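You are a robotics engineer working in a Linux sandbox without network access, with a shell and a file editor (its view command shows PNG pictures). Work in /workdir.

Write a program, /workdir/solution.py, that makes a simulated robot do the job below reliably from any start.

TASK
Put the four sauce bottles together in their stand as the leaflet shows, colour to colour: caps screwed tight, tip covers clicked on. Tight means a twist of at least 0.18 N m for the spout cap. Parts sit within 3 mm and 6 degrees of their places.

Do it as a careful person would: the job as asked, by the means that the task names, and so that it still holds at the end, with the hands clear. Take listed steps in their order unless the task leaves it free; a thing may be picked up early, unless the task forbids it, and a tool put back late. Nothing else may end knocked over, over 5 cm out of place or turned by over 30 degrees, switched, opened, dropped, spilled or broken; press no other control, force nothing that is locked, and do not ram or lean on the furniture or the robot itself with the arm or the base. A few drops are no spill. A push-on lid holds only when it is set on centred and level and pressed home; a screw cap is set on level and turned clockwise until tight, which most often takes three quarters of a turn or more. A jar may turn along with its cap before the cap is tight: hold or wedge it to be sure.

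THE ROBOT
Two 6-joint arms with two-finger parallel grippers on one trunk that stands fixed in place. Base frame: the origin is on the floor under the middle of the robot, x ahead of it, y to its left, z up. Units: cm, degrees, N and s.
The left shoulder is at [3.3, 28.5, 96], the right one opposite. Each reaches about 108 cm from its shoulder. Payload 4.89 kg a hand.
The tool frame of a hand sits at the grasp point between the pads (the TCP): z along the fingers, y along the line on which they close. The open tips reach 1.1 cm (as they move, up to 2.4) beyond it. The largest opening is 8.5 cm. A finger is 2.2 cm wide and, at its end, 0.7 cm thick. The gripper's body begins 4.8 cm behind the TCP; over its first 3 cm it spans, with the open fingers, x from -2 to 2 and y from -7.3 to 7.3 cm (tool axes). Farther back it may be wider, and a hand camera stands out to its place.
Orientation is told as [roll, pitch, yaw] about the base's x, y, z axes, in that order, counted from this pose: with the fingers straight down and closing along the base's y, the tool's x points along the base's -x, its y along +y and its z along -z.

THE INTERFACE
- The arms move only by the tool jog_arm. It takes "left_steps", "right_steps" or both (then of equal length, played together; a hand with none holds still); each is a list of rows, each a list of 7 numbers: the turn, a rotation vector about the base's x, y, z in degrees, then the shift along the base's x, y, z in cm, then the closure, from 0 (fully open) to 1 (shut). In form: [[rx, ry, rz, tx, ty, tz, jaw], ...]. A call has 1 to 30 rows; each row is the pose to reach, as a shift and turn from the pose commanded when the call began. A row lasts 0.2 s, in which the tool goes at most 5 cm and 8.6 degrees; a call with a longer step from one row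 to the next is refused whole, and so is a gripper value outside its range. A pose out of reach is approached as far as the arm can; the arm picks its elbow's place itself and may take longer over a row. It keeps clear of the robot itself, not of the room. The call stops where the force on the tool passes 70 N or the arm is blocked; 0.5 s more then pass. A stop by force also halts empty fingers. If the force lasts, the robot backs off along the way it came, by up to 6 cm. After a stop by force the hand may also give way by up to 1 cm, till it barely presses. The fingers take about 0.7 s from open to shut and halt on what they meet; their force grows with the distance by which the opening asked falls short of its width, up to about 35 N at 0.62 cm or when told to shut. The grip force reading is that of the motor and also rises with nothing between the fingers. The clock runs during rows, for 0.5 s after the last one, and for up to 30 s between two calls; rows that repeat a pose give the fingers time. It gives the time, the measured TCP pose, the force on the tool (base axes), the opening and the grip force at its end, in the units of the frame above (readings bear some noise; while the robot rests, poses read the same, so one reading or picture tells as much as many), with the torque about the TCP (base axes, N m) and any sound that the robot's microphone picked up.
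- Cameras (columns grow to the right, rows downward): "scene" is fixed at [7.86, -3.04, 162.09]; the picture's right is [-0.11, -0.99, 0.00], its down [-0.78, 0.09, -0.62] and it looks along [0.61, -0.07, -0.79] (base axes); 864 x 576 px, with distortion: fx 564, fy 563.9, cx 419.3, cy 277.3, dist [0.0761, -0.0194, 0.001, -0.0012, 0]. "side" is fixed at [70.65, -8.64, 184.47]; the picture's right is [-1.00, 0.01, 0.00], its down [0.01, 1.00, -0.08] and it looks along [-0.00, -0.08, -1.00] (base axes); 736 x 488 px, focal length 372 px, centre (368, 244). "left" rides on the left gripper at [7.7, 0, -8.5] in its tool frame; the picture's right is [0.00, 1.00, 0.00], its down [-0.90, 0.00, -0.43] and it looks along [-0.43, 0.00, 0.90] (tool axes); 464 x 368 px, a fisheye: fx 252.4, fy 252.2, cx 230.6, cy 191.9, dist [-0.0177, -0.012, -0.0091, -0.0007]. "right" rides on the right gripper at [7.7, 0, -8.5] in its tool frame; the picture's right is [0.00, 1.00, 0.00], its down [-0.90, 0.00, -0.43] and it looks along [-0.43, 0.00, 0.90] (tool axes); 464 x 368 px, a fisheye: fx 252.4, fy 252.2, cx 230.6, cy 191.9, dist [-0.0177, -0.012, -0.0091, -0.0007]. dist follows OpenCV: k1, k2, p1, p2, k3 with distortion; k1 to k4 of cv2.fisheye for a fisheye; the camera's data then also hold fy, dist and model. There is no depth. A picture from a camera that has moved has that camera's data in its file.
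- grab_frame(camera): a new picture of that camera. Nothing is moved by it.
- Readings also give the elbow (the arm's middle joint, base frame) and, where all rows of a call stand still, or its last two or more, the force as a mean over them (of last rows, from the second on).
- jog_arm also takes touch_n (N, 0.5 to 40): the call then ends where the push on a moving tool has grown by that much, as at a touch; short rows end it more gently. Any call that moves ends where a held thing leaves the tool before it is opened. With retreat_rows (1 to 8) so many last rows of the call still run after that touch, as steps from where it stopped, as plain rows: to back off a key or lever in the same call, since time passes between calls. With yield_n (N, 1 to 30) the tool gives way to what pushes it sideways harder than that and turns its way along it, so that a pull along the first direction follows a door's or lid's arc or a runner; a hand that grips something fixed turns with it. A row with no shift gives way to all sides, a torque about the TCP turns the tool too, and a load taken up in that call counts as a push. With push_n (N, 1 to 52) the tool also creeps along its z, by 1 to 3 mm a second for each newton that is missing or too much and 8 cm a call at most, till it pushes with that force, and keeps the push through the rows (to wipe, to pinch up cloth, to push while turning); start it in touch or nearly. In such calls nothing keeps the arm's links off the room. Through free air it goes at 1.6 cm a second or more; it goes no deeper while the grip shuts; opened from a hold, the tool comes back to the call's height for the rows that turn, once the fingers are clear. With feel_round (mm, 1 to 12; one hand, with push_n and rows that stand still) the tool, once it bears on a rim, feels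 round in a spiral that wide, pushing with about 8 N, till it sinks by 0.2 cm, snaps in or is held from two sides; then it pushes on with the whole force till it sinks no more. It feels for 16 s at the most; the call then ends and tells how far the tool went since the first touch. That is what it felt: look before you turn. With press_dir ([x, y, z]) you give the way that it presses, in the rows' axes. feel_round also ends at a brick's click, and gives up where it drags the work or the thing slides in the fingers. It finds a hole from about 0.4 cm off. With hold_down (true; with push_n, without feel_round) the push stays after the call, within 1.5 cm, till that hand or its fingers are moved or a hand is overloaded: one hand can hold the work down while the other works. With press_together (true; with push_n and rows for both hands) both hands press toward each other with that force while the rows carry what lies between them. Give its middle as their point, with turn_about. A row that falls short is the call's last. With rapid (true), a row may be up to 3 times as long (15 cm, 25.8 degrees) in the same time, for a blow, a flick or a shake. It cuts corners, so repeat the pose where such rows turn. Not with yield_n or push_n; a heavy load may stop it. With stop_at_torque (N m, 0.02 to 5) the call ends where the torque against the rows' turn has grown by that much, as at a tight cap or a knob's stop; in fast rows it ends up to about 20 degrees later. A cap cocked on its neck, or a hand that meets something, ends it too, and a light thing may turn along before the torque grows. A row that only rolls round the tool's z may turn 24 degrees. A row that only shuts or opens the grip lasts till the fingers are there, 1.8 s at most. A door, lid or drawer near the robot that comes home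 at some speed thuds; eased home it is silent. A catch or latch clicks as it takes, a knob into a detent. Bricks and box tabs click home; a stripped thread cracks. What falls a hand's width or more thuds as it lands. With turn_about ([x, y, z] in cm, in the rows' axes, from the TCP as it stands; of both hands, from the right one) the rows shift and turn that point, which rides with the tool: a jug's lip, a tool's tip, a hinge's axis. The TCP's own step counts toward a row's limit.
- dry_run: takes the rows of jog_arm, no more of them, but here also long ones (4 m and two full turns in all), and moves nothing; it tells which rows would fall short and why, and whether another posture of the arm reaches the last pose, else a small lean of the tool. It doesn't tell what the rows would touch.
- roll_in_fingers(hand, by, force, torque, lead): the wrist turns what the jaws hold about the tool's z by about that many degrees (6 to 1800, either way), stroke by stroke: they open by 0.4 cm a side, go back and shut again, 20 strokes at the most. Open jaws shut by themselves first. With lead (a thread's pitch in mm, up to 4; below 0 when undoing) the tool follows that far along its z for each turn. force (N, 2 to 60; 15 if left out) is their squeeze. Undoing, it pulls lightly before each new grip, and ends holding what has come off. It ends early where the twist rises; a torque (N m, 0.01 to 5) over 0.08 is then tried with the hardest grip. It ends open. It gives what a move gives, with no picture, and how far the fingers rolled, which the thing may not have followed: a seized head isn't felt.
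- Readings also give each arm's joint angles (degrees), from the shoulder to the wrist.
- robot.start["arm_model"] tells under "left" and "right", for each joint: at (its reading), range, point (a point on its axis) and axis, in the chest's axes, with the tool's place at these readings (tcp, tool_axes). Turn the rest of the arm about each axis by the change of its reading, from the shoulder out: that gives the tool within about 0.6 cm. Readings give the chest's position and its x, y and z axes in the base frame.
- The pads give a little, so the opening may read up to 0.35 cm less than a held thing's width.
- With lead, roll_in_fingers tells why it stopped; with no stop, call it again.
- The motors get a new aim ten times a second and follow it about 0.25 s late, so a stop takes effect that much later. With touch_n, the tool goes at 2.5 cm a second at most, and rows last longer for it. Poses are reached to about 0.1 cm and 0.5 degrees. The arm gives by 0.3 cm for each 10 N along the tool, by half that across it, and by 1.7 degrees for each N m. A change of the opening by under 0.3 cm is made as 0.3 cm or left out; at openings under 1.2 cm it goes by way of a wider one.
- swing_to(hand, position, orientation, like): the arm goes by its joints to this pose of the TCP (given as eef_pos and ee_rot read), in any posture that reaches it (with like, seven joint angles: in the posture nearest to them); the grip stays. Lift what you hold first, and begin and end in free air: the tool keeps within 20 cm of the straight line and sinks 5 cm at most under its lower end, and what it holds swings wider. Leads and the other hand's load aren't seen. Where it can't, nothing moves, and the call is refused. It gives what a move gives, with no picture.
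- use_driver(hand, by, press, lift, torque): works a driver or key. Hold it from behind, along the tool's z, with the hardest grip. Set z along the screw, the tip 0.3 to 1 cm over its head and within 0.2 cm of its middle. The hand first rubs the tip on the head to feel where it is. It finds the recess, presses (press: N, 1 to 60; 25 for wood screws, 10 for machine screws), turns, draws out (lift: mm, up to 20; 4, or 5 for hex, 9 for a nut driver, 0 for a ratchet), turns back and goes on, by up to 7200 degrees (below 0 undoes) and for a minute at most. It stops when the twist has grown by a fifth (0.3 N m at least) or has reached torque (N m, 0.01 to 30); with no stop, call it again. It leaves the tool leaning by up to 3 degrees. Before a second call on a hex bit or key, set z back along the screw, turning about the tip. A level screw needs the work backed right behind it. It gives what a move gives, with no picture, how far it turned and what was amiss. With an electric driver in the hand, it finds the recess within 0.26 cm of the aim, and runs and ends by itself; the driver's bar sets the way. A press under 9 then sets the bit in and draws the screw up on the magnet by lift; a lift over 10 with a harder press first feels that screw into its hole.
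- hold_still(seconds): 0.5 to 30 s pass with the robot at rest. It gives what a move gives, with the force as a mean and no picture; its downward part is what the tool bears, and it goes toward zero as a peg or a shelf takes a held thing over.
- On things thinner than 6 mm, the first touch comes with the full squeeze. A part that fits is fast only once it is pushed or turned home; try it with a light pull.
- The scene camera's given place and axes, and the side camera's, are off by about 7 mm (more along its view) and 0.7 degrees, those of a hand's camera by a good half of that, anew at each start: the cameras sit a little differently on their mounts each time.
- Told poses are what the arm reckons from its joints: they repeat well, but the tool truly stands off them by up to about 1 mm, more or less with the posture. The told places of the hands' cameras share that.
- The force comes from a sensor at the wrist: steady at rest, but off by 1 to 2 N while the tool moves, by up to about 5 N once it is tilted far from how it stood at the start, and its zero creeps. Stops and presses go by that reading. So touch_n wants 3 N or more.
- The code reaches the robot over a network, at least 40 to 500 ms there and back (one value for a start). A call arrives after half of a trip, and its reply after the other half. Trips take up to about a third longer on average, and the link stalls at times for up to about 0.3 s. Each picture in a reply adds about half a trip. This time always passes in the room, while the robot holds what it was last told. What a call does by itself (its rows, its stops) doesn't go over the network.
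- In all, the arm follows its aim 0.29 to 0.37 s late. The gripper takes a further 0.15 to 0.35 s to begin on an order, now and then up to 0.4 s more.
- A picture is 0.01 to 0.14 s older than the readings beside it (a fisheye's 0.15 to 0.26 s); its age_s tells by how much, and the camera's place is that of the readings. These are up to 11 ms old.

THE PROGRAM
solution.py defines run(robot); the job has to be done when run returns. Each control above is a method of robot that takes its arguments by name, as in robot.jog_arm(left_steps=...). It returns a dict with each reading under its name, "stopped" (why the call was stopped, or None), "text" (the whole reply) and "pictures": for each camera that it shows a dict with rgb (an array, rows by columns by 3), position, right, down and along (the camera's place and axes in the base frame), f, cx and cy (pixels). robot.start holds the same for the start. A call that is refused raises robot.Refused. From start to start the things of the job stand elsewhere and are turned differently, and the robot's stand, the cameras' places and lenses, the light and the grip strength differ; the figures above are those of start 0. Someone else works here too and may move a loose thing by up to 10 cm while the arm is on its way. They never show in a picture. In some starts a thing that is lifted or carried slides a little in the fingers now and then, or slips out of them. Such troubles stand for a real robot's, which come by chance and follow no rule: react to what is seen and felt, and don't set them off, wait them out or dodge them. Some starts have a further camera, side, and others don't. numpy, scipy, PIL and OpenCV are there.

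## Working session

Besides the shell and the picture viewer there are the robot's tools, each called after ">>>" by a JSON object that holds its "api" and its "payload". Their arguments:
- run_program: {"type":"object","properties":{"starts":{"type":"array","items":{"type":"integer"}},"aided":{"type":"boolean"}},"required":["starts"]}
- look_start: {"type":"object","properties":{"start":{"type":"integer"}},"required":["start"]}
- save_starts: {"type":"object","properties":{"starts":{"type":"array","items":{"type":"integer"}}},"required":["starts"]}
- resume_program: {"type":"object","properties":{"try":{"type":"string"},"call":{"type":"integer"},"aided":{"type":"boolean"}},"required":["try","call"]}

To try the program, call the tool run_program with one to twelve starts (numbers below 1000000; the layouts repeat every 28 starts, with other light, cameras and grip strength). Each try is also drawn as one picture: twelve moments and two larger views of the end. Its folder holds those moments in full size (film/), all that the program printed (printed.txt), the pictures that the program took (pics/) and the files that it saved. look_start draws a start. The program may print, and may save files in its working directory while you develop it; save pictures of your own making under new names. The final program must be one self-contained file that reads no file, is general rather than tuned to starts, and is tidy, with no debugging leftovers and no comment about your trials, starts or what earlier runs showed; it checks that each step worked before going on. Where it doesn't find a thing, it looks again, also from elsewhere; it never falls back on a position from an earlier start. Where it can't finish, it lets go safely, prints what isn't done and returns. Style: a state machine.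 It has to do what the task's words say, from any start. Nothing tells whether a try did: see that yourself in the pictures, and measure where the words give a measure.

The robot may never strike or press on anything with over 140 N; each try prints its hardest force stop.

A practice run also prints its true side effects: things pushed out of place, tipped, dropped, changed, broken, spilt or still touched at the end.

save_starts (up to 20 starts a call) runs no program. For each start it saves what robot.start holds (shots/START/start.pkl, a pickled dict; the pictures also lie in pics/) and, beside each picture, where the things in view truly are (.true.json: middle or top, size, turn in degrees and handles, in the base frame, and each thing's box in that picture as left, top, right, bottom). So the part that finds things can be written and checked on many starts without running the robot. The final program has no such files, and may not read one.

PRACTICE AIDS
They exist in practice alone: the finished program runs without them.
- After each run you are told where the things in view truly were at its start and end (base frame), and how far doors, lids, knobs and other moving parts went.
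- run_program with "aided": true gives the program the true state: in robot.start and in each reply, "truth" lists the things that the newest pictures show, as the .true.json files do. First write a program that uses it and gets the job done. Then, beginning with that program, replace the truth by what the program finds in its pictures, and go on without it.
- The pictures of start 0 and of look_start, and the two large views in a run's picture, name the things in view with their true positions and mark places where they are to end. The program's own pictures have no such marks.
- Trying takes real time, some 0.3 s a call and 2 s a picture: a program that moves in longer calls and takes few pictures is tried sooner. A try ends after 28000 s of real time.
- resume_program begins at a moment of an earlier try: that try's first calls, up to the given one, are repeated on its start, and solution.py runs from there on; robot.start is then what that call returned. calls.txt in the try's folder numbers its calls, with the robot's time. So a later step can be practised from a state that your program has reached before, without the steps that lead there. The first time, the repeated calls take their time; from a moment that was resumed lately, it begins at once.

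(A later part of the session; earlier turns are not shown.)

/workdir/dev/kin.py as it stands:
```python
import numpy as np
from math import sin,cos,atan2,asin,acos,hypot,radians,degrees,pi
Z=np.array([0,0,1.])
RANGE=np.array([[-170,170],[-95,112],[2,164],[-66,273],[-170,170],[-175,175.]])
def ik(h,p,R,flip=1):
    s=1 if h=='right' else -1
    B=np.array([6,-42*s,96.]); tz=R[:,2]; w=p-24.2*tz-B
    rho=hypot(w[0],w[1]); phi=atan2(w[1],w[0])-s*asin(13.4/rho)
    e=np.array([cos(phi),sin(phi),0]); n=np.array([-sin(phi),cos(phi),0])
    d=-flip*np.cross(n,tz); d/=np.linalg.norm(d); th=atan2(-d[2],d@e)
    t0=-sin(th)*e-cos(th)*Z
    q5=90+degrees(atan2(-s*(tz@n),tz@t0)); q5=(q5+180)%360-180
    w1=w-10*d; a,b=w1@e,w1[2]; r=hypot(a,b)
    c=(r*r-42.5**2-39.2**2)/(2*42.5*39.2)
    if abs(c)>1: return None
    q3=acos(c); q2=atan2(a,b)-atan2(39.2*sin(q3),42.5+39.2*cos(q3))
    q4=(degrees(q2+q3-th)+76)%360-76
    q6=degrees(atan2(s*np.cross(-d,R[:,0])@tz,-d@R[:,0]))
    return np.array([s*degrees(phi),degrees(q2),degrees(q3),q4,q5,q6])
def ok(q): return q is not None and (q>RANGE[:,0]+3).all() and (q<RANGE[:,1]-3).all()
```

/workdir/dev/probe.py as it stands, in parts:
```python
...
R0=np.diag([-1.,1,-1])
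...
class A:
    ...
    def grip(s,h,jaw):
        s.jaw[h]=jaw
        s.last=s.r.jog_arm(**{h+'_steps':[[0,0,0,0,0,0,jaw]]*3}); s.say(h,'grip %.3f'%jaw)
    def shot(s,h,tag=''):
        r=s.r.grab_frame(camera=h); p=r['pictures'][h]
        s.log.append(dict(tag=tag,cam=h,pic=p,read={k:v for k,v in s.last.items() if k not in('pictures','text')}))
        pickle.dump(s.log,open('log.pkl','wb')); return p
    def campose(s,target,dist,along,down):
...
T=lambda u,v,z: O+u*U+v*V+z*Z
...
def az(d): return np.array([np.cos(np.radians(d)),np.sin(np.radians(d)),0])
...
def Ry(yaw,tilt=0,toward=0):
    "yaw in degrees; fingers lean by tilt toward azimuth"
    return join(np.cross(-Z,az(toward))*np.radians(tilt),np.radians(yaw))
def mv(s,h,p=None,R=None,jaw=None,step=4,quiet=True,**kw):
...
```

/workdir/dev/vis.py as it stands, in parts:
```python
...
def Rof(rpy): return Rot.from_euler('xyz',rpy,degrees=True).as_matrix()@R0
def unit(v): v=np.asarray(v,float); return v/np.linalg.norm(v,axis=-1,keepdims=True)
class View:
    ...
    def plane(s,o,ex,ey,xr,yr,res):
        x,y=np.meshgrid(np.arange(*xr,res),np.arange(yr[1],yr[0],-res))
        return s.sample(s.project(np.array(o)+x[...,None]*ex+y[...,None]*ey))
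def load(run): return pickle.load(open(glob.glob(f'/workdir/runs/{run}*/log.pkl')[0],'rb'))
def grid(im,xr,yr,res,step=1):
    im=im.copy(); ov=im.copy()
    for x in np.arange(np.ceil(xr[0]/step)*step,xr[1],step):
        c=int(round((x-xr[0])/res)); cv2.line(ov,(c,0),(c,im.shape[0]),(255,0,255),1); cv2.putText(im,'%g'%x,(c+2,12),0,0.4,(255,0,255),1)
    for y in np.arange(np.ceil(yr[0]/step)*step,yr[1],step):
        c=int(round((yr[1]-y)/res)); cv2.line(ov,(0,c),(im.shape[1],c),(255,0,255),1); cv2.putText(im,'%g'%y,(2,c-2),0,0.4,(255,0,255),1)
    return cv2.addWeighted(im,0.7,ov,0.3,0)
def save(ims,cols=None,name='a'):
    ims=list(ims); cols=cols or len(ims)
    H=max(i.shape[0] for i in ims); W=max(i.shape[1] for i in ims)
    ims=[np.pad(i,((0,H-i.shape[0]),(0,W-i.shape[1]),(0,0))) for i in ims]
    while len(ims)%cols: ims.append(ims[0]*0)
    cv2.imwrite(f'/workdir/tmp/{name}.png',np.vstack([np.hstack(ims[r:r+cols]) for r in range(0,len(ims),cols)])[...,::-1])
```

View /workdir/tmp/a.png

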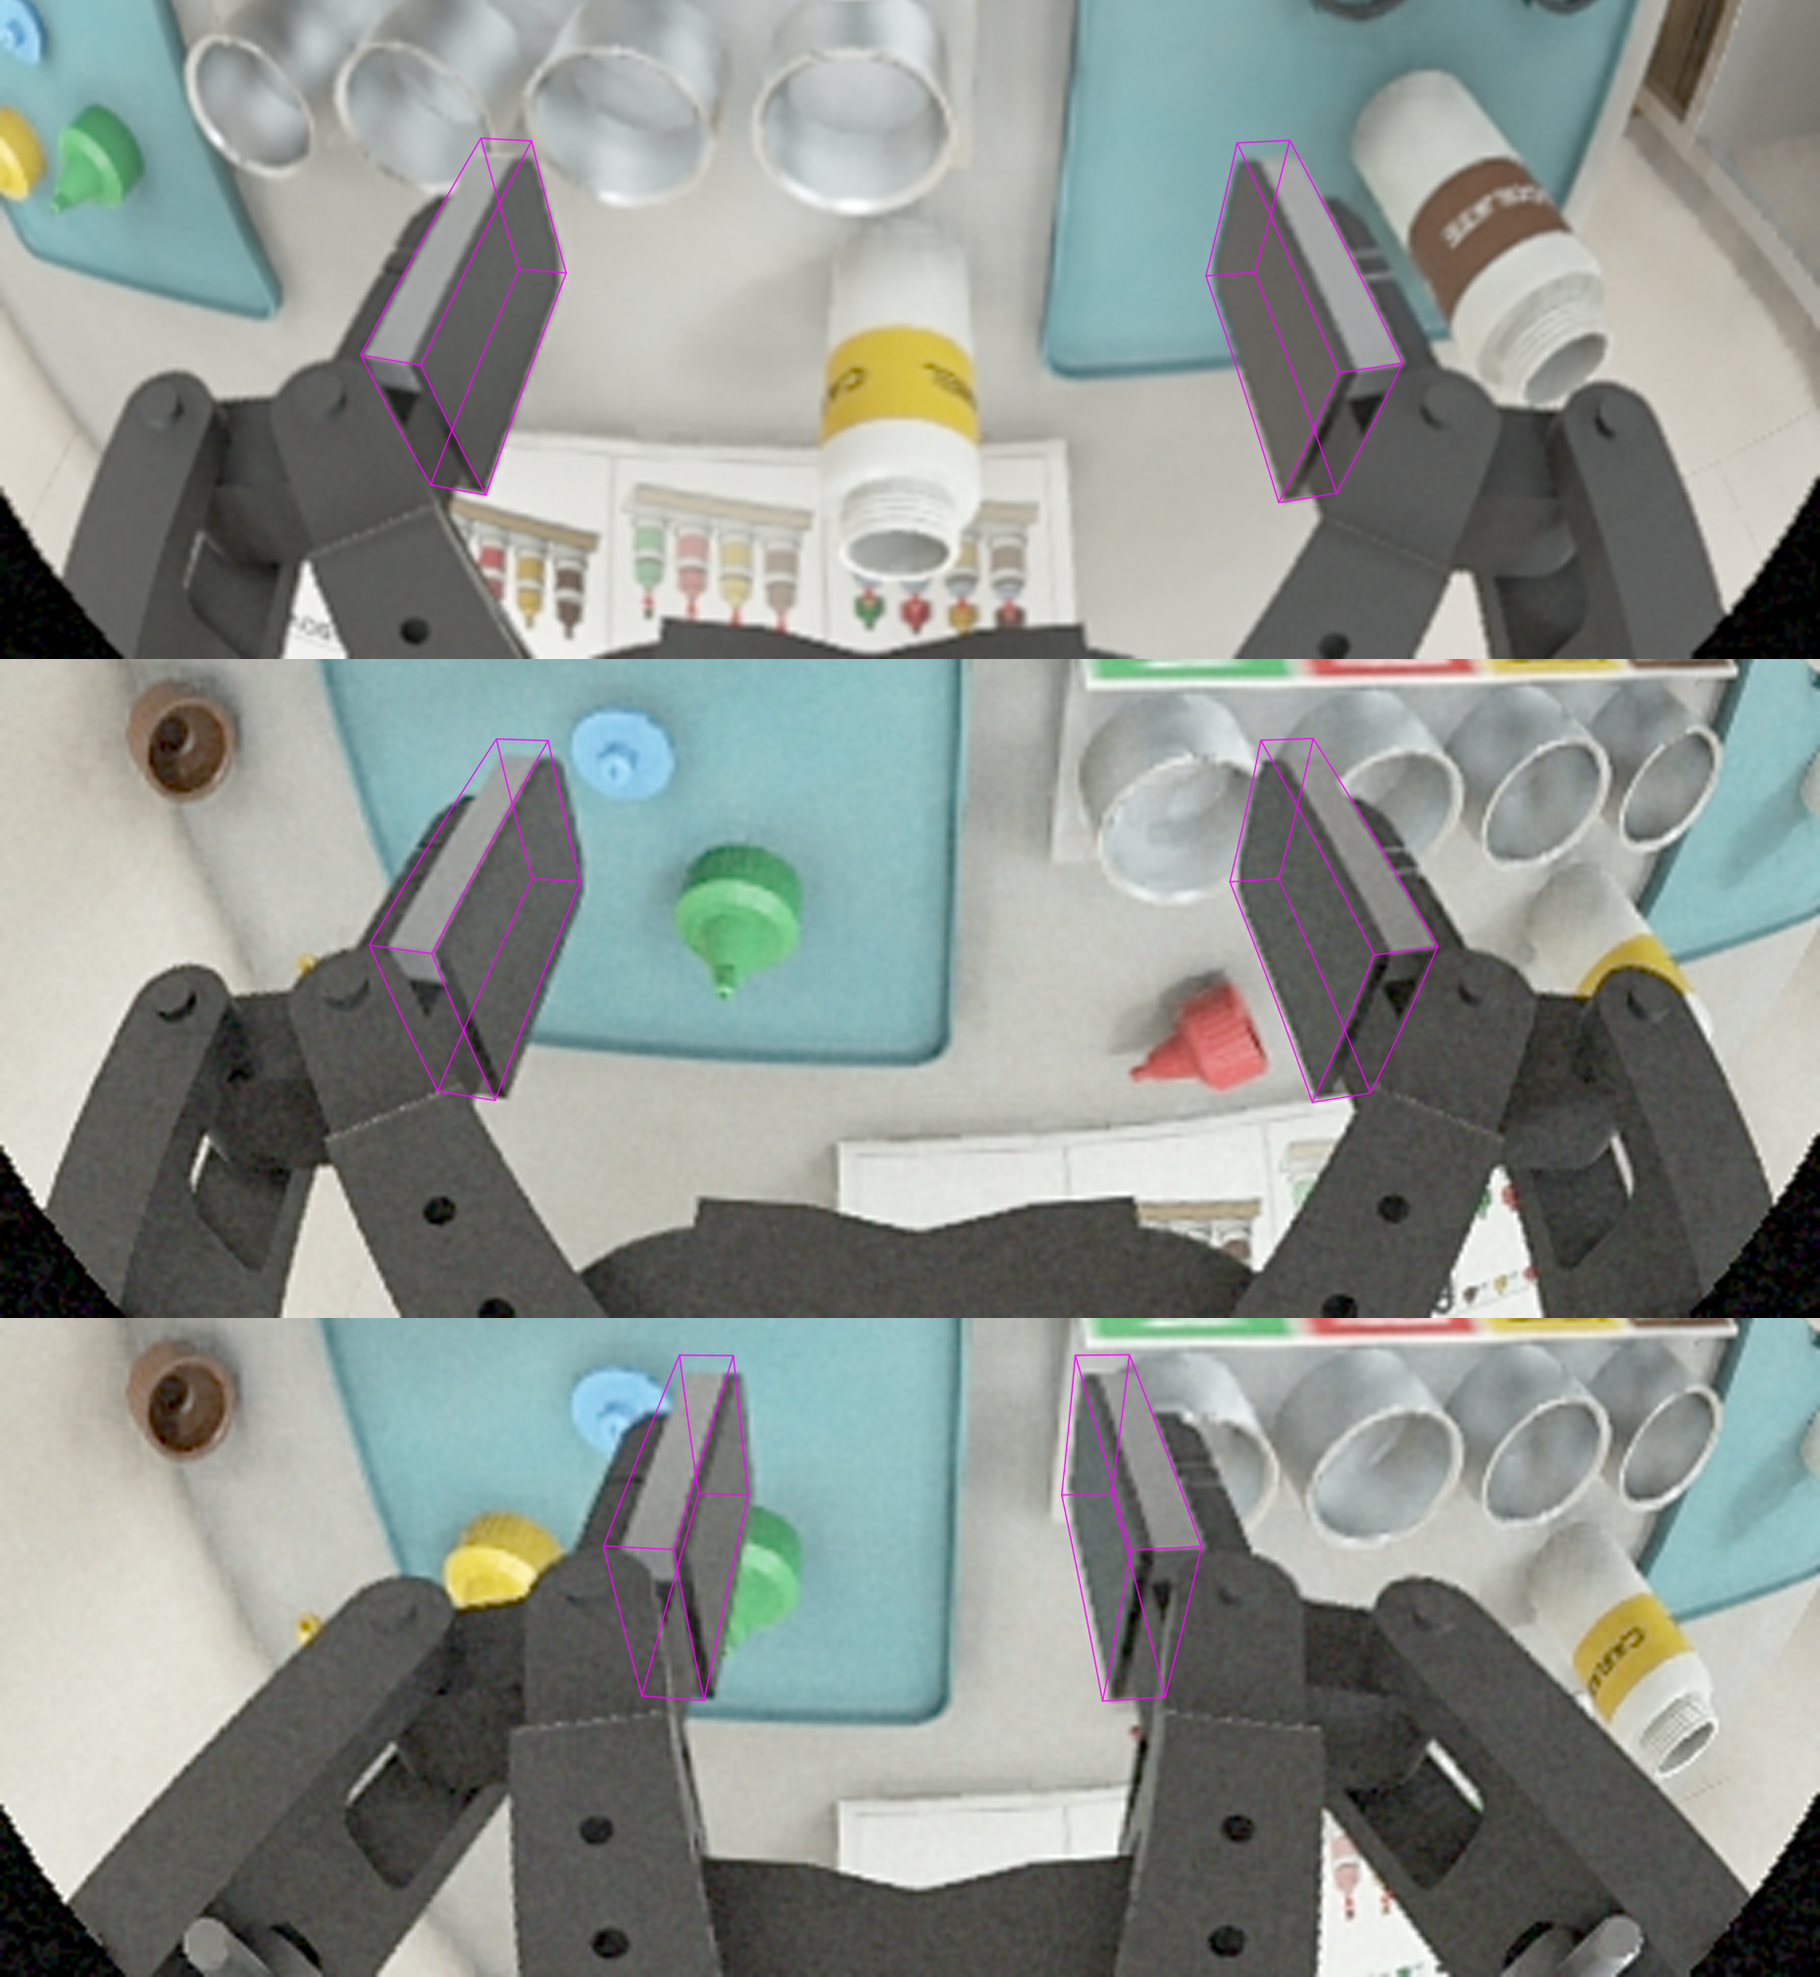

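```bash
cd /workdir; cat >> dev/vis.py <<'E'
CAL0={'left':np.array([ 0.279, -0.283,  0.179, -0.297,  0.076, -0.055]),'right':np.array([-0.001,  0.58 ,  0.18,  0.02 , -0.209,  0.079])}
def V0(e): return View(e['pic'],CAL0[e['cam']])
def tool(e,h): return np.array(e['read'][h+'_eef_pos']),Rof(e['read'][h+'_ee_rot'])
def tip(w): return 1.1+np.sqrt(5.75**2-(w/2-0.55)**2)-4.4
def side(v,o,xr,yr,res,step=0.5):
    "picture on the upright plane through o that faces the camera"
    d=unit((np.array(o)-v.pos)*[1,1,0]); ex=np.cross(d,Z)
    return grid(v.plane(o,ex,Z,xr,yr,res),xr,yr,res,step)
E
cat > tmp/t.py <<'E'
import sys; sys.path.insert(0,'dev')
from vis import *
np.set_printoptions(precision=3,suppress=True)
L=load('004'); L6=load('006'); L5=load('005')
U=np.array([1,-1,0])/2**.5; V=np.array([1,1,0])/2**.5
ims=[grid(V0(e).plane([66,-7,76.8],U,V,(-16,16),(-7,5),0.035),(-16,16),(-7,5),0.035) for e in (L[3],L[4],L6[3],L6[14])]
save(ims,2)
ims=[]
for i in (2,5,8):
    p,R=tool(L5[i],'right'); ims.append(side(V0(L5[i]),p,(-3,3),(-4.5,3),0.01))
save(ims,3,'b')
for e in L6:
    if 'jaw' in e['tag']:
        h=e['cam']; v=View(e['pic']); p,R=tool(e,h); print(h,R.T@(v.pos-p))
E
python3 tmp/t.py
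```

```text
left [ 7.701  0.007 -8.46 ]
left [ 7.694  0.014 -8.46 ]
left [ 7.701  0.007 -8.46 ]
right [ 7.784  0.094 -8.427]
right [ 7.784  0.094 -8.427]
right [ 7.784  0.094 -8.427]
```

View /workdir/tmp/a.png

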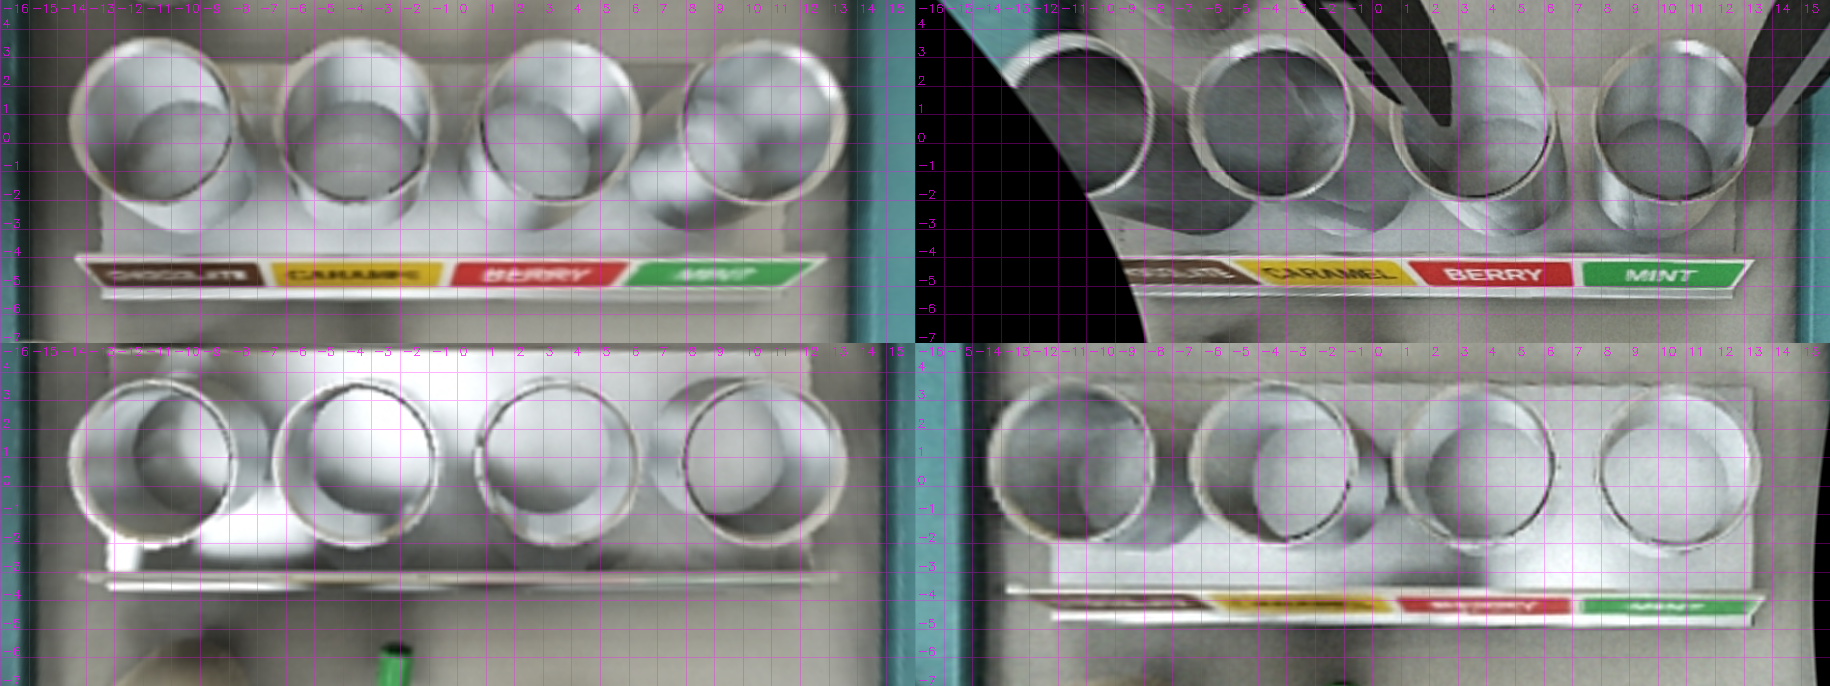

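View /workdir/tmp/b.png

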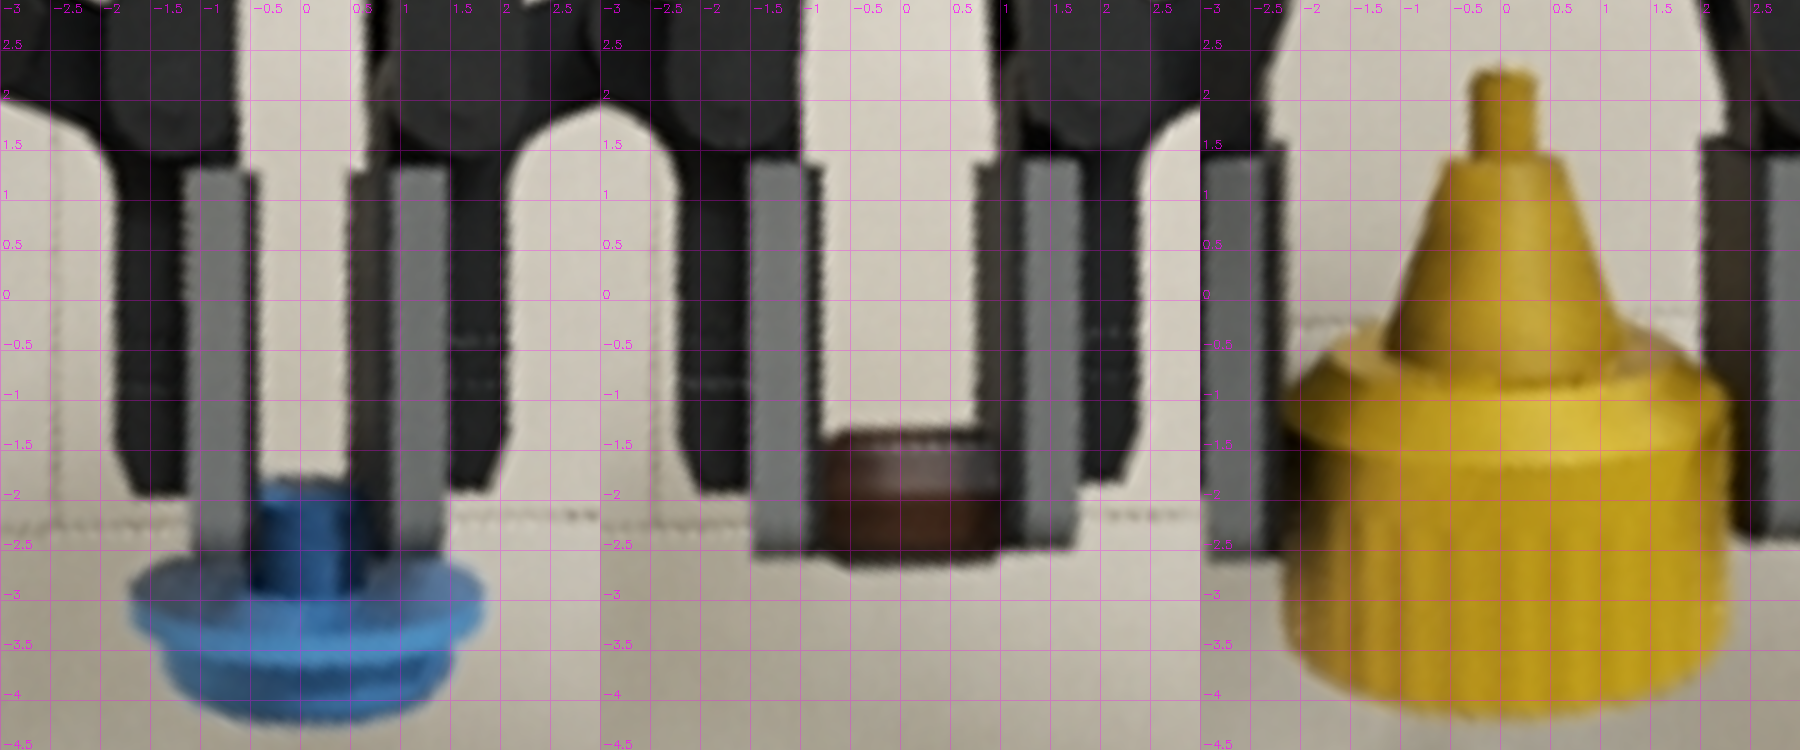

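```bash
cd /workdir; cat >> dev/probe.py <<'E'
CUP=[T(u-0.1,0.7,0) for u in(-10.65,-3.55,3.55,10.65)]
PARK={'left':[35,50,108],'right':[35,-50,108]}
def J(w): return 1-w/8.53
E
cat > solution.py <<'E'
import sys; sys.path.insert(0,'/workdir/dev')
from probe import *
def run(robot):
    a=A(robot)
    S=np.array([55,0,112.])
    a.mv('right',[53,-25,115],R0)
    a.mv('right',*a.campose(S,16,az(45),Z))
    B=[[46.9,17.7,85.6],[64.9,8.7,85],[53.5,-15.3,85],[51.2,-5.9,85]]
    for i in (0,1,3,2):
        b=np.array(B[i]); R=Ry(45)
        a.mv('left',[b[0],b[1],102],R,jaw=J(5.5))
        a.mv('left',b+Z*(2.3-1.3),R); a.grip('left',1); a.shot('left','held')
        a.mv('left',[b[0],b[1],103],R,quiet=False)
        if i==0:
            Rs=Ry(45)
            for dz in (3.3,10):
                a.mv('left',S+az(45)*12+Z*dz,Rs); a.mv('left',S+Z*dz,Rs); a.shot('right','bottle')
            a.mv('left',S+az(45)*12+Z*dz,Rs)
            a.mv('right',[45,-35,115],R0)
        a.mv('left',CUP[i]+Z*31,R)
        a.mv('left',CUP[i]+Z*19.5,R,quiet=False)
        a.mv('left',CUP[i]+Z*13,R,touch_n=5,quiet=False)
        a.grip('left',J(5.5))
        a.mv('left',CUP[i]+Z*18,R); a.shot('left','set')
        a.mv('left',CUP[i]+Z*30,R)
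E
```

```text
(no output)
```

>>> {"api": "run_program", "payload": {"starts": [0]}}

```text
start 0: the program crashed; ended at 58 s after 39 calls; force stops 0; side effects: sauce mint is still touched; picture: runs/007_start0/film.png
truly, at the start (base frame, cm): bottle stand middle [66.0, -7.0, 74.4], turned -45.0 degrees; chocolate bottle middle [46.9, 17.7, 79.1], turned -45.0 degrees; neck seal middle [38.0, 16.0, 73.6], turned -45.0 degrees; drip valve middle [62.1, -25.6, 73.0], turned 165.0 degrees; caramel bottle middle [64.9, 8.7, 78.5], turned 49.0 degrees; neck seal middle [44.4, 9.6, 73.6], turned -45.0 degrees; drip valve middle [86.5, -27.5, 73.6], turned -45.0 degrees; berry bottle middle [53.5, -15.3, 78.5], turned 121.0 degrees; neck seal middle [36.6, 8.2, 73.6], turned -45.0 degrees; drip valve middle [76.3, -43.0, 73.0], turned -115.0 degrees; mint bottle middle [51.2, -5.9, 78.5], turned -128.0 degrees; neck seal middle [43.7, 1.8, 73.6], turned -45.0 degrees; drip valve middle [94.5, -45.8, 73.0], turned -3.0 degrees; spout cap middle [100.8, -42.3, 73.7], turned -49.0 degrees; tip cover middle [70.1, -36.2, 72.7], turned 132.0 degrees; spout cap middle [96.0, -26.4, 75.3], turned -45.0 degrees
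truly, at the end (base frame, cm): bottle stand middle [66.0, -7.0, 74.4], turned -45.0 degrees; chocolate bottle middle [58.9, 1.1, 79.5], turned -45.0 degrees; neck seal middle [38.0, 16.0, 73.6], turned -45.0 degrees; drip valve middle [62.1, -25.6, 73.0], turned 165.0 degrees; caramel bottle middle [63.9, -3.8, 79.5], turned 50.0 degrees; neck seal middle [44.4, 9.6, 73.6], turned -45.0 degrees; drip valve middle [86.5, -27.5, 73.6], turned -45.0 degrees; berry bottle middle [53.5, -15.3, 78.5], turned 121.0 degrees; neck seal middle [36.6, 8.2, 73.6], turned -45.0 degrees; drip valve middle [76.3, -43.0, 73.0], turned -115.0 degrees; mint bottle middle [51.2, -5.9, 95.5], turned -128.0 degrees; neck seal middle [43.7, 1.8, 73.6], turned -45.0 degrees; drip valve middle [94.5, -45.8, 73.0], turned -3.0 degrees; spout cap middle [100.8, -42.3, 73.7], turned -49.0 degrees; tip cover middle [70.1, -36.2, 72.7], turned 132.0 degrees; spout cap middle [96.0, -26.4, 75.3], turned -45.0 degrees
grip 1.000 left [46.97, 17.72, 86.6] [-0.1, 0.1, 44.8] F [-0.3, -0.2, 1.4] T [0.01, -0.05, 0.01] open 3.39 34.7 None 10.1 []
[ 46.9  17.7 103. ] left [46.89, 17.64, 103.03] [0.4, -0.1, 45.3] F [0.4, -0.1, -0.4] T [0.02, 0.06, -0.03] open 3.39 34.6 None 11.9 []
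[58.89  1.1  91.5 ] left [58.93, 1.17, 91.42] [-0.1, 0.3, 44.9] F [-0.3, -0.7, 0.4] T [0.08, -0.02, 0.0] open 3.39 35.0 None 27.3 []
[58.89  1.1  85.  ] left [58.95, 1.07, 87.0] [-0.1, 0.3, 44.9] F [-0.5, -0.5, 1.1] T [0.08, -0.12, 0.01] open 3.39 34.3 stopped in row 2 (left hand): the force on the tool changed by as much as was asked; the commanded pose now lies on the row's line, as far along as the tool got 30.2 []
grip 0.355 left [58.95, 1.07, 87.0] [-0.1, 0.3, 44.9] F [-0.8, -0.9, 0.6] T [0.13, -0.1, 0.0] open 5.48 0.0 None 31.9 []
grip 1.000 left [64.89, 8.69, 85.96] [-0.1, -0.4, 44.9] F [-0.1, -0.1, 0.1] T [0.02, -0.02, 0.01] open 3.36 35.0 None 39.1 []
[ 64.9   8.7 103. ] left [64.91, 8.71, 103.02] [0.1, 0.3, 44.9] F [-0.3, -0.3, -0.5] T [0.02, -0.03, -0.03] open 3.36 34.9 None 41.0 []
[63.91 -3.92 91.5 ] left [63.87, -3.95, 91.45] [0.0, 0.1, 45.0] F [-0.2, -0.9, 0.2] T [0.14, -0.01, 0.01] open 3.36 34.5 None 43.8 []
[63.91 -3.92 85.  ] left [63.94, -3.95, 86.95] [0.0, 0.1, 45.0] F [-0.2, -0.3, 0.6] T [0.05, -0.04, -0.02] open 3.36 34.4 stopped in row 2 (left hand): the force on the tool changed by as much as was asked; the commanded pose now lies on the row's line, as far along as the tool got 46.6 []
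grip 0.355 left [63.93, -3.94, 86.95] [0.3, -0.3, 45.0] F [-0.5, -1.0, 0.3] T [0.14, -0.05, -0.01] open 5.48 0.1 None 48.5 []
grip 1.000 left [51.18, -5.9, 86.01] [0.0, 0.1, 45.0] F [-0.3, -0.7, 0.3] T [0.09, -0.04, 0.01] open 3.36 33.7 None 56.2 []
[ 51.2  -5.9 103. ] left [51.14, -5.87, 103.0] [0.0, 0.1, 45.0] F [0.3, -0.6, -0.4] T [0.07, 0.06, -0.02] open 3.36 34.1 None 58.0 []
Traceback (most recent call last):
  File "solution.py", line 20, in run
    a.mv('left',CUP[i]+Z*31,R)
    ~~~~^^^^^^^^^^^^^^^^^^^^^^
  File "/workdir/dev/probe.py", line 72, in mv
    else: raise Exception(f'no path {h} {p} {Q[-1]}')
          ^^^^^^^^^^^^^^^^^^^^^^^^^^^^^^^^^^^^^^^^^^^
Exception: no path left [ 73.95495129 -13.96500179 103.        ] None
```

```bash
cd /workdir; cat runs/007*/calls.txt | tail -12; cat > tmp/t.py <<'E'
import sys; sys.path.insert(0,'dev')
from vis import *
L=load('007')
ims=[]
p,R=tool(L[1],'left'); ims.append(side(V0(L[1]),p-Z*1.0,(-3.5,3.5),(-6,1.5),0.01))
p,R=tool(L[2],'left'); ims.append(side(V0(L[2]),p-Z*1.0,(-5,5),(-14,1),0.02))
ims+=[cv2.resize(L[i]['pic']['rgb'],None,fx=1.5,fy=1.5,interpolation=cv2.INTER_CUBIC) for i in(0,5)]
save(ims,2)
E
python3 tmp/t.py
```

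```text
28 42.5 s jog_arm
29 43.8 s jog_arm
30 46.6 s jog_arm
31 48.5 s jog_arm
32 49.4 s jog_arm
33 49.5 s grab_frame
34 50.9 s jog_arm
35 52.4 s jog_arm
36 53.9 s jog_arm
37 56.2 s jog_arm
38 56.3 s grab_frame
39 58.0 s jog_arm
```

View /workdir/tmp/a.png

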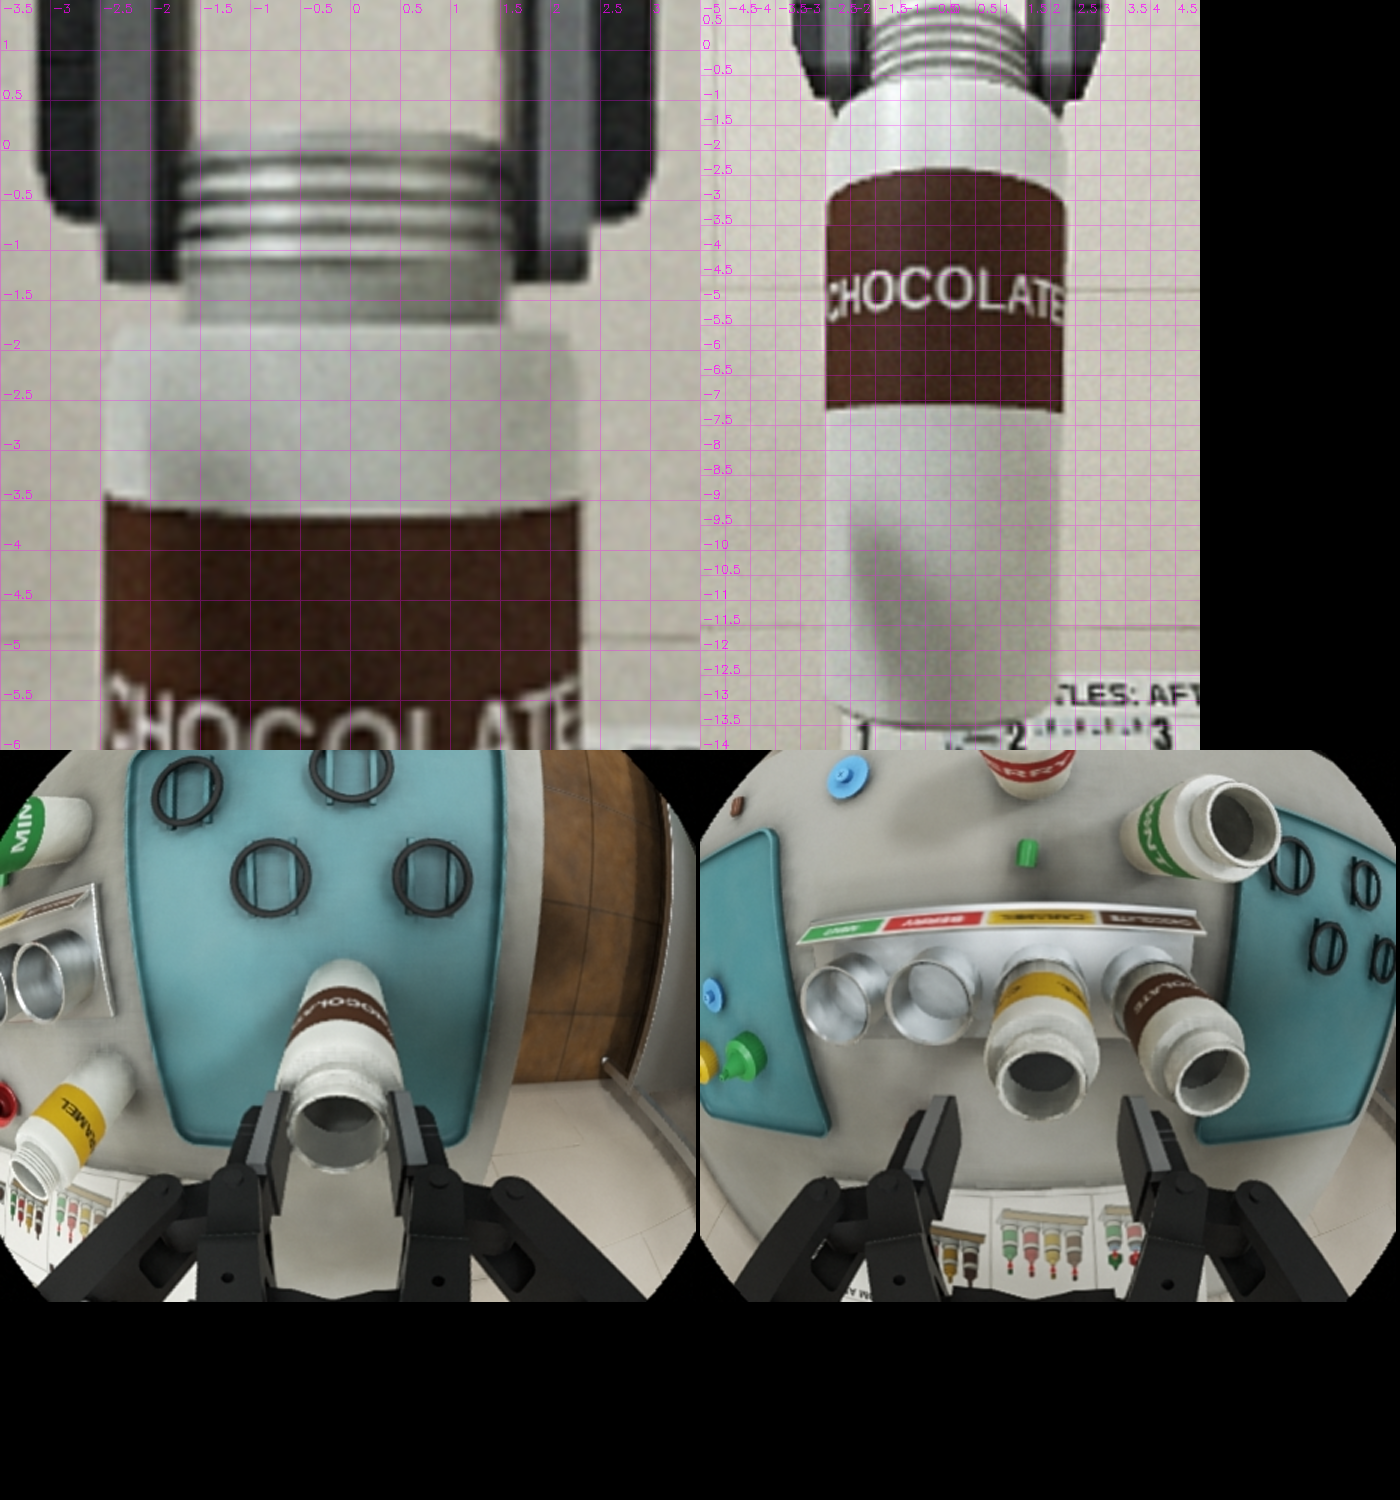

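```bash
cd /workdir; cat > solution.py <<'E'
import sys; sys.path.insert(0,'/workdir/dev')
from probe import *
def run(robot):
    a=A(robot); R=Ry(45)
    def put(h,i):
        a.mv(h,CUP[i]+Z*20,R)
        a.mv(h,CUP[i]+Z*13,R,touch_n=5,quiet=True)
        a.grip(h,J(5.5)); a.mv(h,CUP[i]+Z*19,R)
    a.mv('left',T(5,-4,25),R); put('left',3)
    a.mv('left',[53.5,-15.3,92],R); a.mv('left',[53.5,-15.3,86],R); a.grip('left',1); a.mv('left',[53.5,-15.3,102],R)
    a.mv('left',CUP[2]+Z*29.5,R); put('left',2)
    a.mv('left',[43.7,1.8,95],R,jaw=J(6))
    s=np.array([43.7,1.8,73.65])
    a.mv('left',s+Z*(2.15-0.5),R); a.shot('left','open')
    for w in (4.9,4.55,4.25,3.9,3.4,2.5,0):
        a.grip('left',J(w)); a.shot('left',str(w))
E
```

```text
(no output)
```

>>> {"api": "resume_program", "payload": {"try": "007_start0", "call": 39}}

```text
start 0: the program ran to its end; ended at 98 s after 31 calls; force stops 0; side effects: sauce tray0 is still touched; picture: runs/008_start0/film.png
truly, at the start (base frame, cm): bottle stand middle [66.0, -7.0, 74.4], turned -45.0 degrees; chocolate bottle middle [46.9, 17.7, 79.1], turned -45.0 degrees; neck seal middle [38.0, 16.0, 73.6], turned -45.0 degrees; drip valve middle [62.1, -25.6, 73.0], turned 165.0 degrees; caramel bottle middle [64.9, 8.7, 78.5], turned 49.0 degrees; neck seal middle [44.4, 9.6, 73.6], turned -45.0 degrees; drip valve middle [86.5, -27.5, 73.6], turned -45.0 degrees; berry bottle middle [53.5, -15.3, 78.5], turned 121.0 degrees; neck seal middle [36.6, 8.2, 73.6], turned -45.0 degrees; drip valve middle [76.3, -43.0, 73.0], turned -115.0 degrees; mint bottle middle [51.2, -5.9, 78.5], turned -128.0 degrees; neck seal middle [43.7, 1.8, 73.6], turned -45.0 degrees; drip valve middle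 [94.5, -45.8, 73.0], turned -3.0 degrees; spout cap middle [100.8, -42.3, 73.7], turned -49.0 degrees; tip cover middle [70.1, -36.2, 72.7], turned 132.0 degrees; spout cap middle [96.0, -26.4, 75.3], turned -45.0 degrees
truly, at the end (base frame, cm): bottle stand middle [66.0, -7.0, 74.4], turned -45.0 degrees; chocolate bottle middle [58.9, 1.1, 79.5], turned -45.0 degrees; neck seal middle [38.1, 15.9, 73.6], turned -45.0 degrees; drip valve middle [62.1, -25.6, 73.0], turned 165.0 degrees; caramel bottle middle [63.9, -3.8, 79.5], turned 50.0 degrees; neck seal middle [44.4, 9.6, 73.6], turned -45.0 degrees; drip valve middle [86.5, -27.5, 73.6], turned -45.0 degrees; berry bottle middle [69.0, -8.8, 79.5], turned 121.0 degrees; neck seal middle [36.7, 8.1, 73.6], turned -45.0 degrees; drip valve middle [76.3, -43.0, 73.0], turned -115.0 degrees; mint bottle middle [74.0, -14.0, 79.5], turned -127.0 degrees; neck seal middle [43.8, 1.8, 73.6], turned -45.0 degrees; drip valve middle [94.5, -45.8, 73.0], turned -3.0 degrees; spout cap middle [100.8, -42.3, 73.7], turned -49.0 degrees; tip cover middle [70.1, -36.2, 72.7], turned 132.0 degrees; spout cap middle [96.0, -26.4, 75.3], turned -45.0 degrees
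[ 73.95 -13.97  85.  ] left [73.94, -13.93, 87.0] [0.0, -0.2, 45.0] F [0.0, -0.5, 1.3] T [0.13, -0.01, 0.01] open 3.36 34.1 stopped in row 2 (left hand): the force on the tool changed by as much as was asked; the commanded pose now lies on the row's line, as far along as the tool got 64.1 []
grip 0.355 left [73.93, -13.93, 87.0] [-0.3, 0.2, 45.0] F [-0.2, -0.7, 0.4] T [0.1, -0.01, 0.0] open 5.45 0.0 None 65.8 []
grip 1.000 left [53.45, -15.29, 86.04] [-0.2, 0.1, 45.0] F [0.2, -0.2, 0.7] T [0.03, 0.02, 0.0] open 3.28 34.4 None 71.8 []
[68.93 -8.94 85.  ] left [68.99, -8.92, 87.03] [-0.1, -0.1, 45.0] F [-0.2, -0.4, 0.7] T [0.07, -0.03, 0.01] open 3.28 35.0 stopped in row 2 (left hand): the force on the tool changed by as much as was asked; the commanded pose now lies on the row's line, as far along as the tool got 79.3 []
grip 0.355 left [69.0, -8.92, 87.04] [0.3, 0.2, 45.0] F [-0.2, 0.0, 0.2] T [0.0, -0.01, 0.01] open 5.48 0.1 None 81.0 []
grip 0.426 left [43.75, 1.75, 75.34] [0.1, -0.1, 45.0] F [-0.3, -0.8, 0.0] T [0.1, -0.02, 0.01] open 4.87 0.0 None 87.4 []
grip 0.467 left [43.75, 1.75, 75.34] [0.1, -0.1, 45.0] F [-0.1, -0.7, -0.2] T [0.1, -0.01, 0.0] open 4.52 0.8 None 88.8 []
grip 0.502 left [43.75, 1.75, 75.34] [0.1, -0.1, 45.0] F [-0.4, -0.5, -0.2] T [0.06, -0.04, 0.0] open 4.15 0.6 None 90.7 []
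grip 0.543 left [43.75, 1.75, 75.34] [0.1, -0.1, 45.0] F [-0.2, -0.8, 0.0] T [0.1, -0.01, 0.01] open 3.83 0.8 None 92.5 []
grip 0.601 left [43.75, 1.75, 75.36] [0.1, -0.1, 45.0] F [0.1, -0.2, 0.1] T [0.01, 0.03, 0.0] open 3.48 0.9 None 94.3 []
grip 0.707 left [43.75, 1.75, 75.35] [0.2, -0.1, 45.1] F [-0.2, -0.5, 1.9] T [0.2, 0.12, 0.08] open 2.81 17.4 None 96.2 []
grip 1.000 left [43.74, 1.75, 75.36] [0.2, -0.1, 45.1] F [-0.2, -0.4, 0.6] T [-0.18, -0.3, -0.03] open 2.81 34.1 None 97.8 []
```

```bash
cd /workdir; cat >> dev/vis.py <<'E'
def crop(e,x0=132,x1=332,y0=170,y1=330,S=2.4,g=0.7):
    im=cv2.resize((255*(e['pic']['rgb'][y0:y1,x0:x1]/255)**g).astype('u1'),None,fx=S,fy=S,interpolation=cv2.INTER_CUBIC)
    cv2.putText(im,e['tag'],(5,20),0,0.6,(255,0,255),2); return im
E
cat > dev/crop.py <<'E'
import sys; sys.path.insert(0,'/workdir/dev')
from vis import *
L=load(sys.argv[1]); idx=[int(x) for x in sys.argv[3:]] or range(len(L))
save([crop(L[i],y0=150,y1=330) for i in idx],int(sys.argv[2]))
E
python3 dev/crop.py 008 4; cat runs/008*/calls.txt | tail -18
```

```text
53 81.9 s jog_arm
54 84.0 s jog_arm
55 85.7 s jog_arm
56 85.8 s grab_frame
57 87.4 s jog_arm
58 87.5 s grab_frame
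59 88.8 s jog_arm
60 88.9 s grab_frame
61 90.7 s jog_arm
62 90.8 s grab_frame
63 92.5 s jog_arm
64 92.6 s grab_frame
65 94.3 s jog_arm
66 94.4 s grab_frame
67 96.2 s jog_arm
68 96.3 s grab_frame
69 97.8 s jog_arm
70 97.9 s grab_frame
```

View /workdir/tmp/a.png

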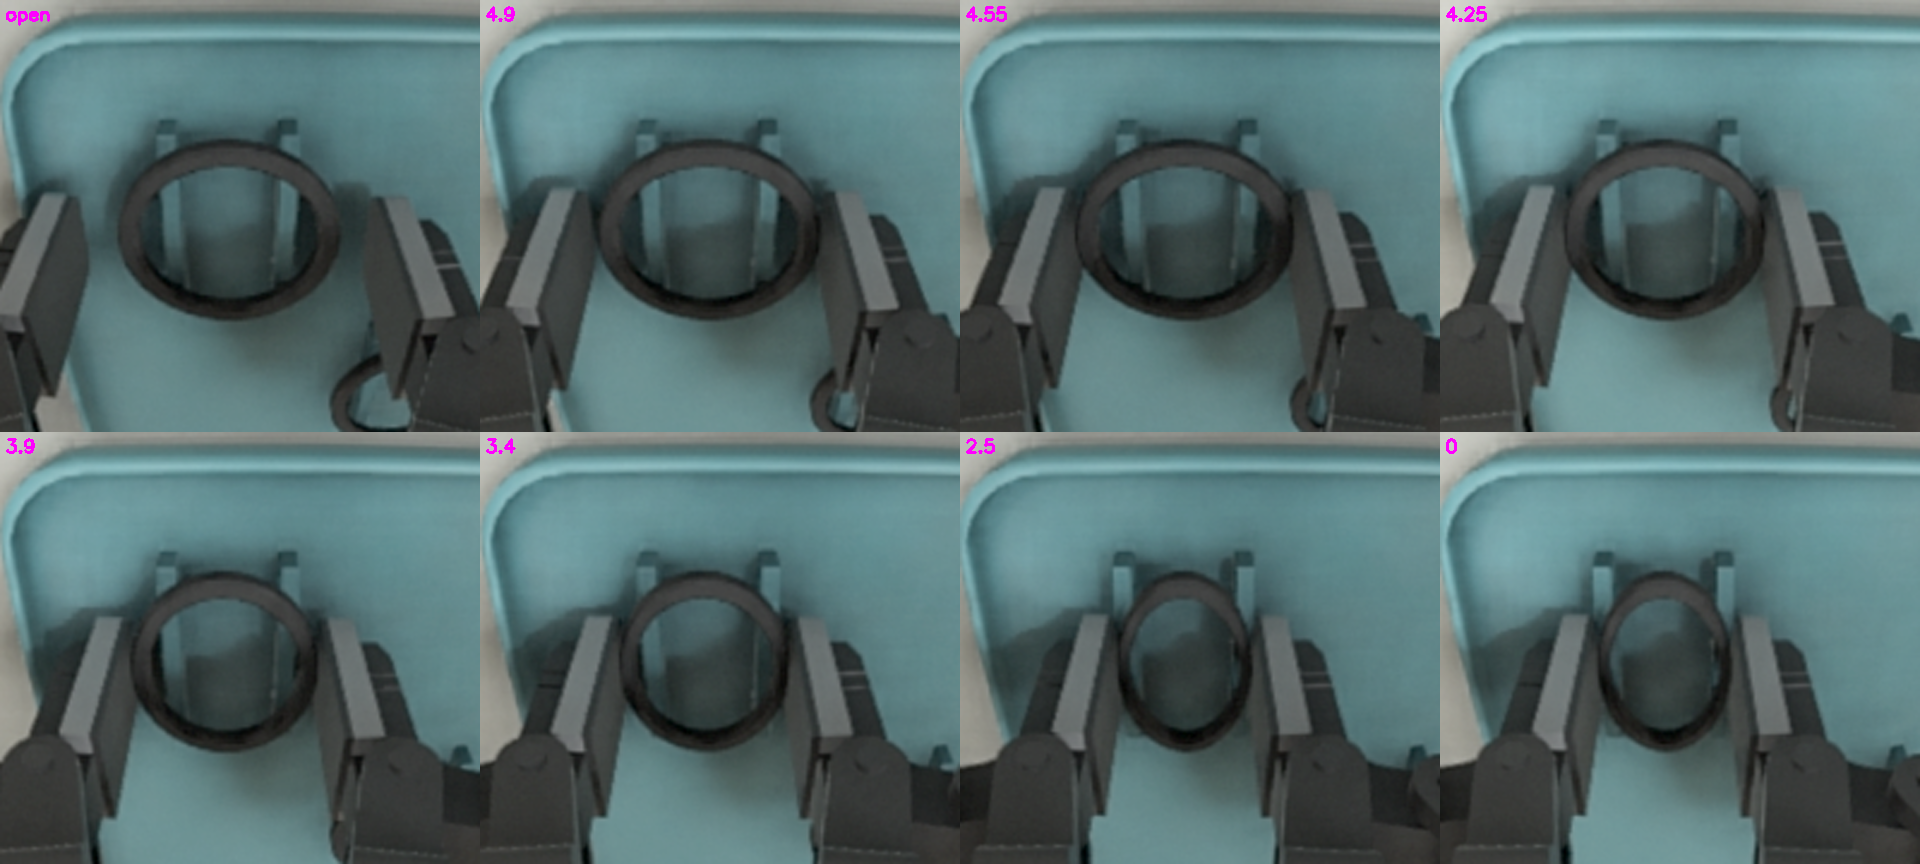

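```bash
cd /workdir; cat > solution.py <<'E'
import sys; sys.path.insert(0,'/workdir/dev')
from probe import *
N=[np.array(x) for x in ([58.92,1.1,86],[63.92,-3.85,86],[69.0,-8.85,86],[73.97,-13.97,86])]
def run(robot):
    a=A(robot); R=Ry(45); a.jaw['left']=J(4.25)
    S=[[43.7,1.8,73.65],[44.4,9.6,73.65],[36.6,8.2,73.65],[38,16,73.65]]
    for i,w in enumerate((4.25,4.45,4.35,4.1)):
        s=np.array(S[i])
        if i:
            a.mv('left',s+Z*20,R,jaw=J(5.6)); a.mv('left',s+Z*1.65,R); a.grip('left',J(w))
        a.mv('left',s+Z*20,R)
        a.mv('left',N[i]+Z*3,R,quiet=False); a.shot('left','above %s'%w)
        a.mv('left',N[i]+Z*(1.65-1.2),R,touch_n=3,quiet=False); a.shot('left','down')
        a.grip('left',J(5.4)); a.mv('left',N[i]+Z*3,R); a.shot('left','after')
        a.mv('left',N[i]+Z*8,R)
E
```

```text
(no output)
```

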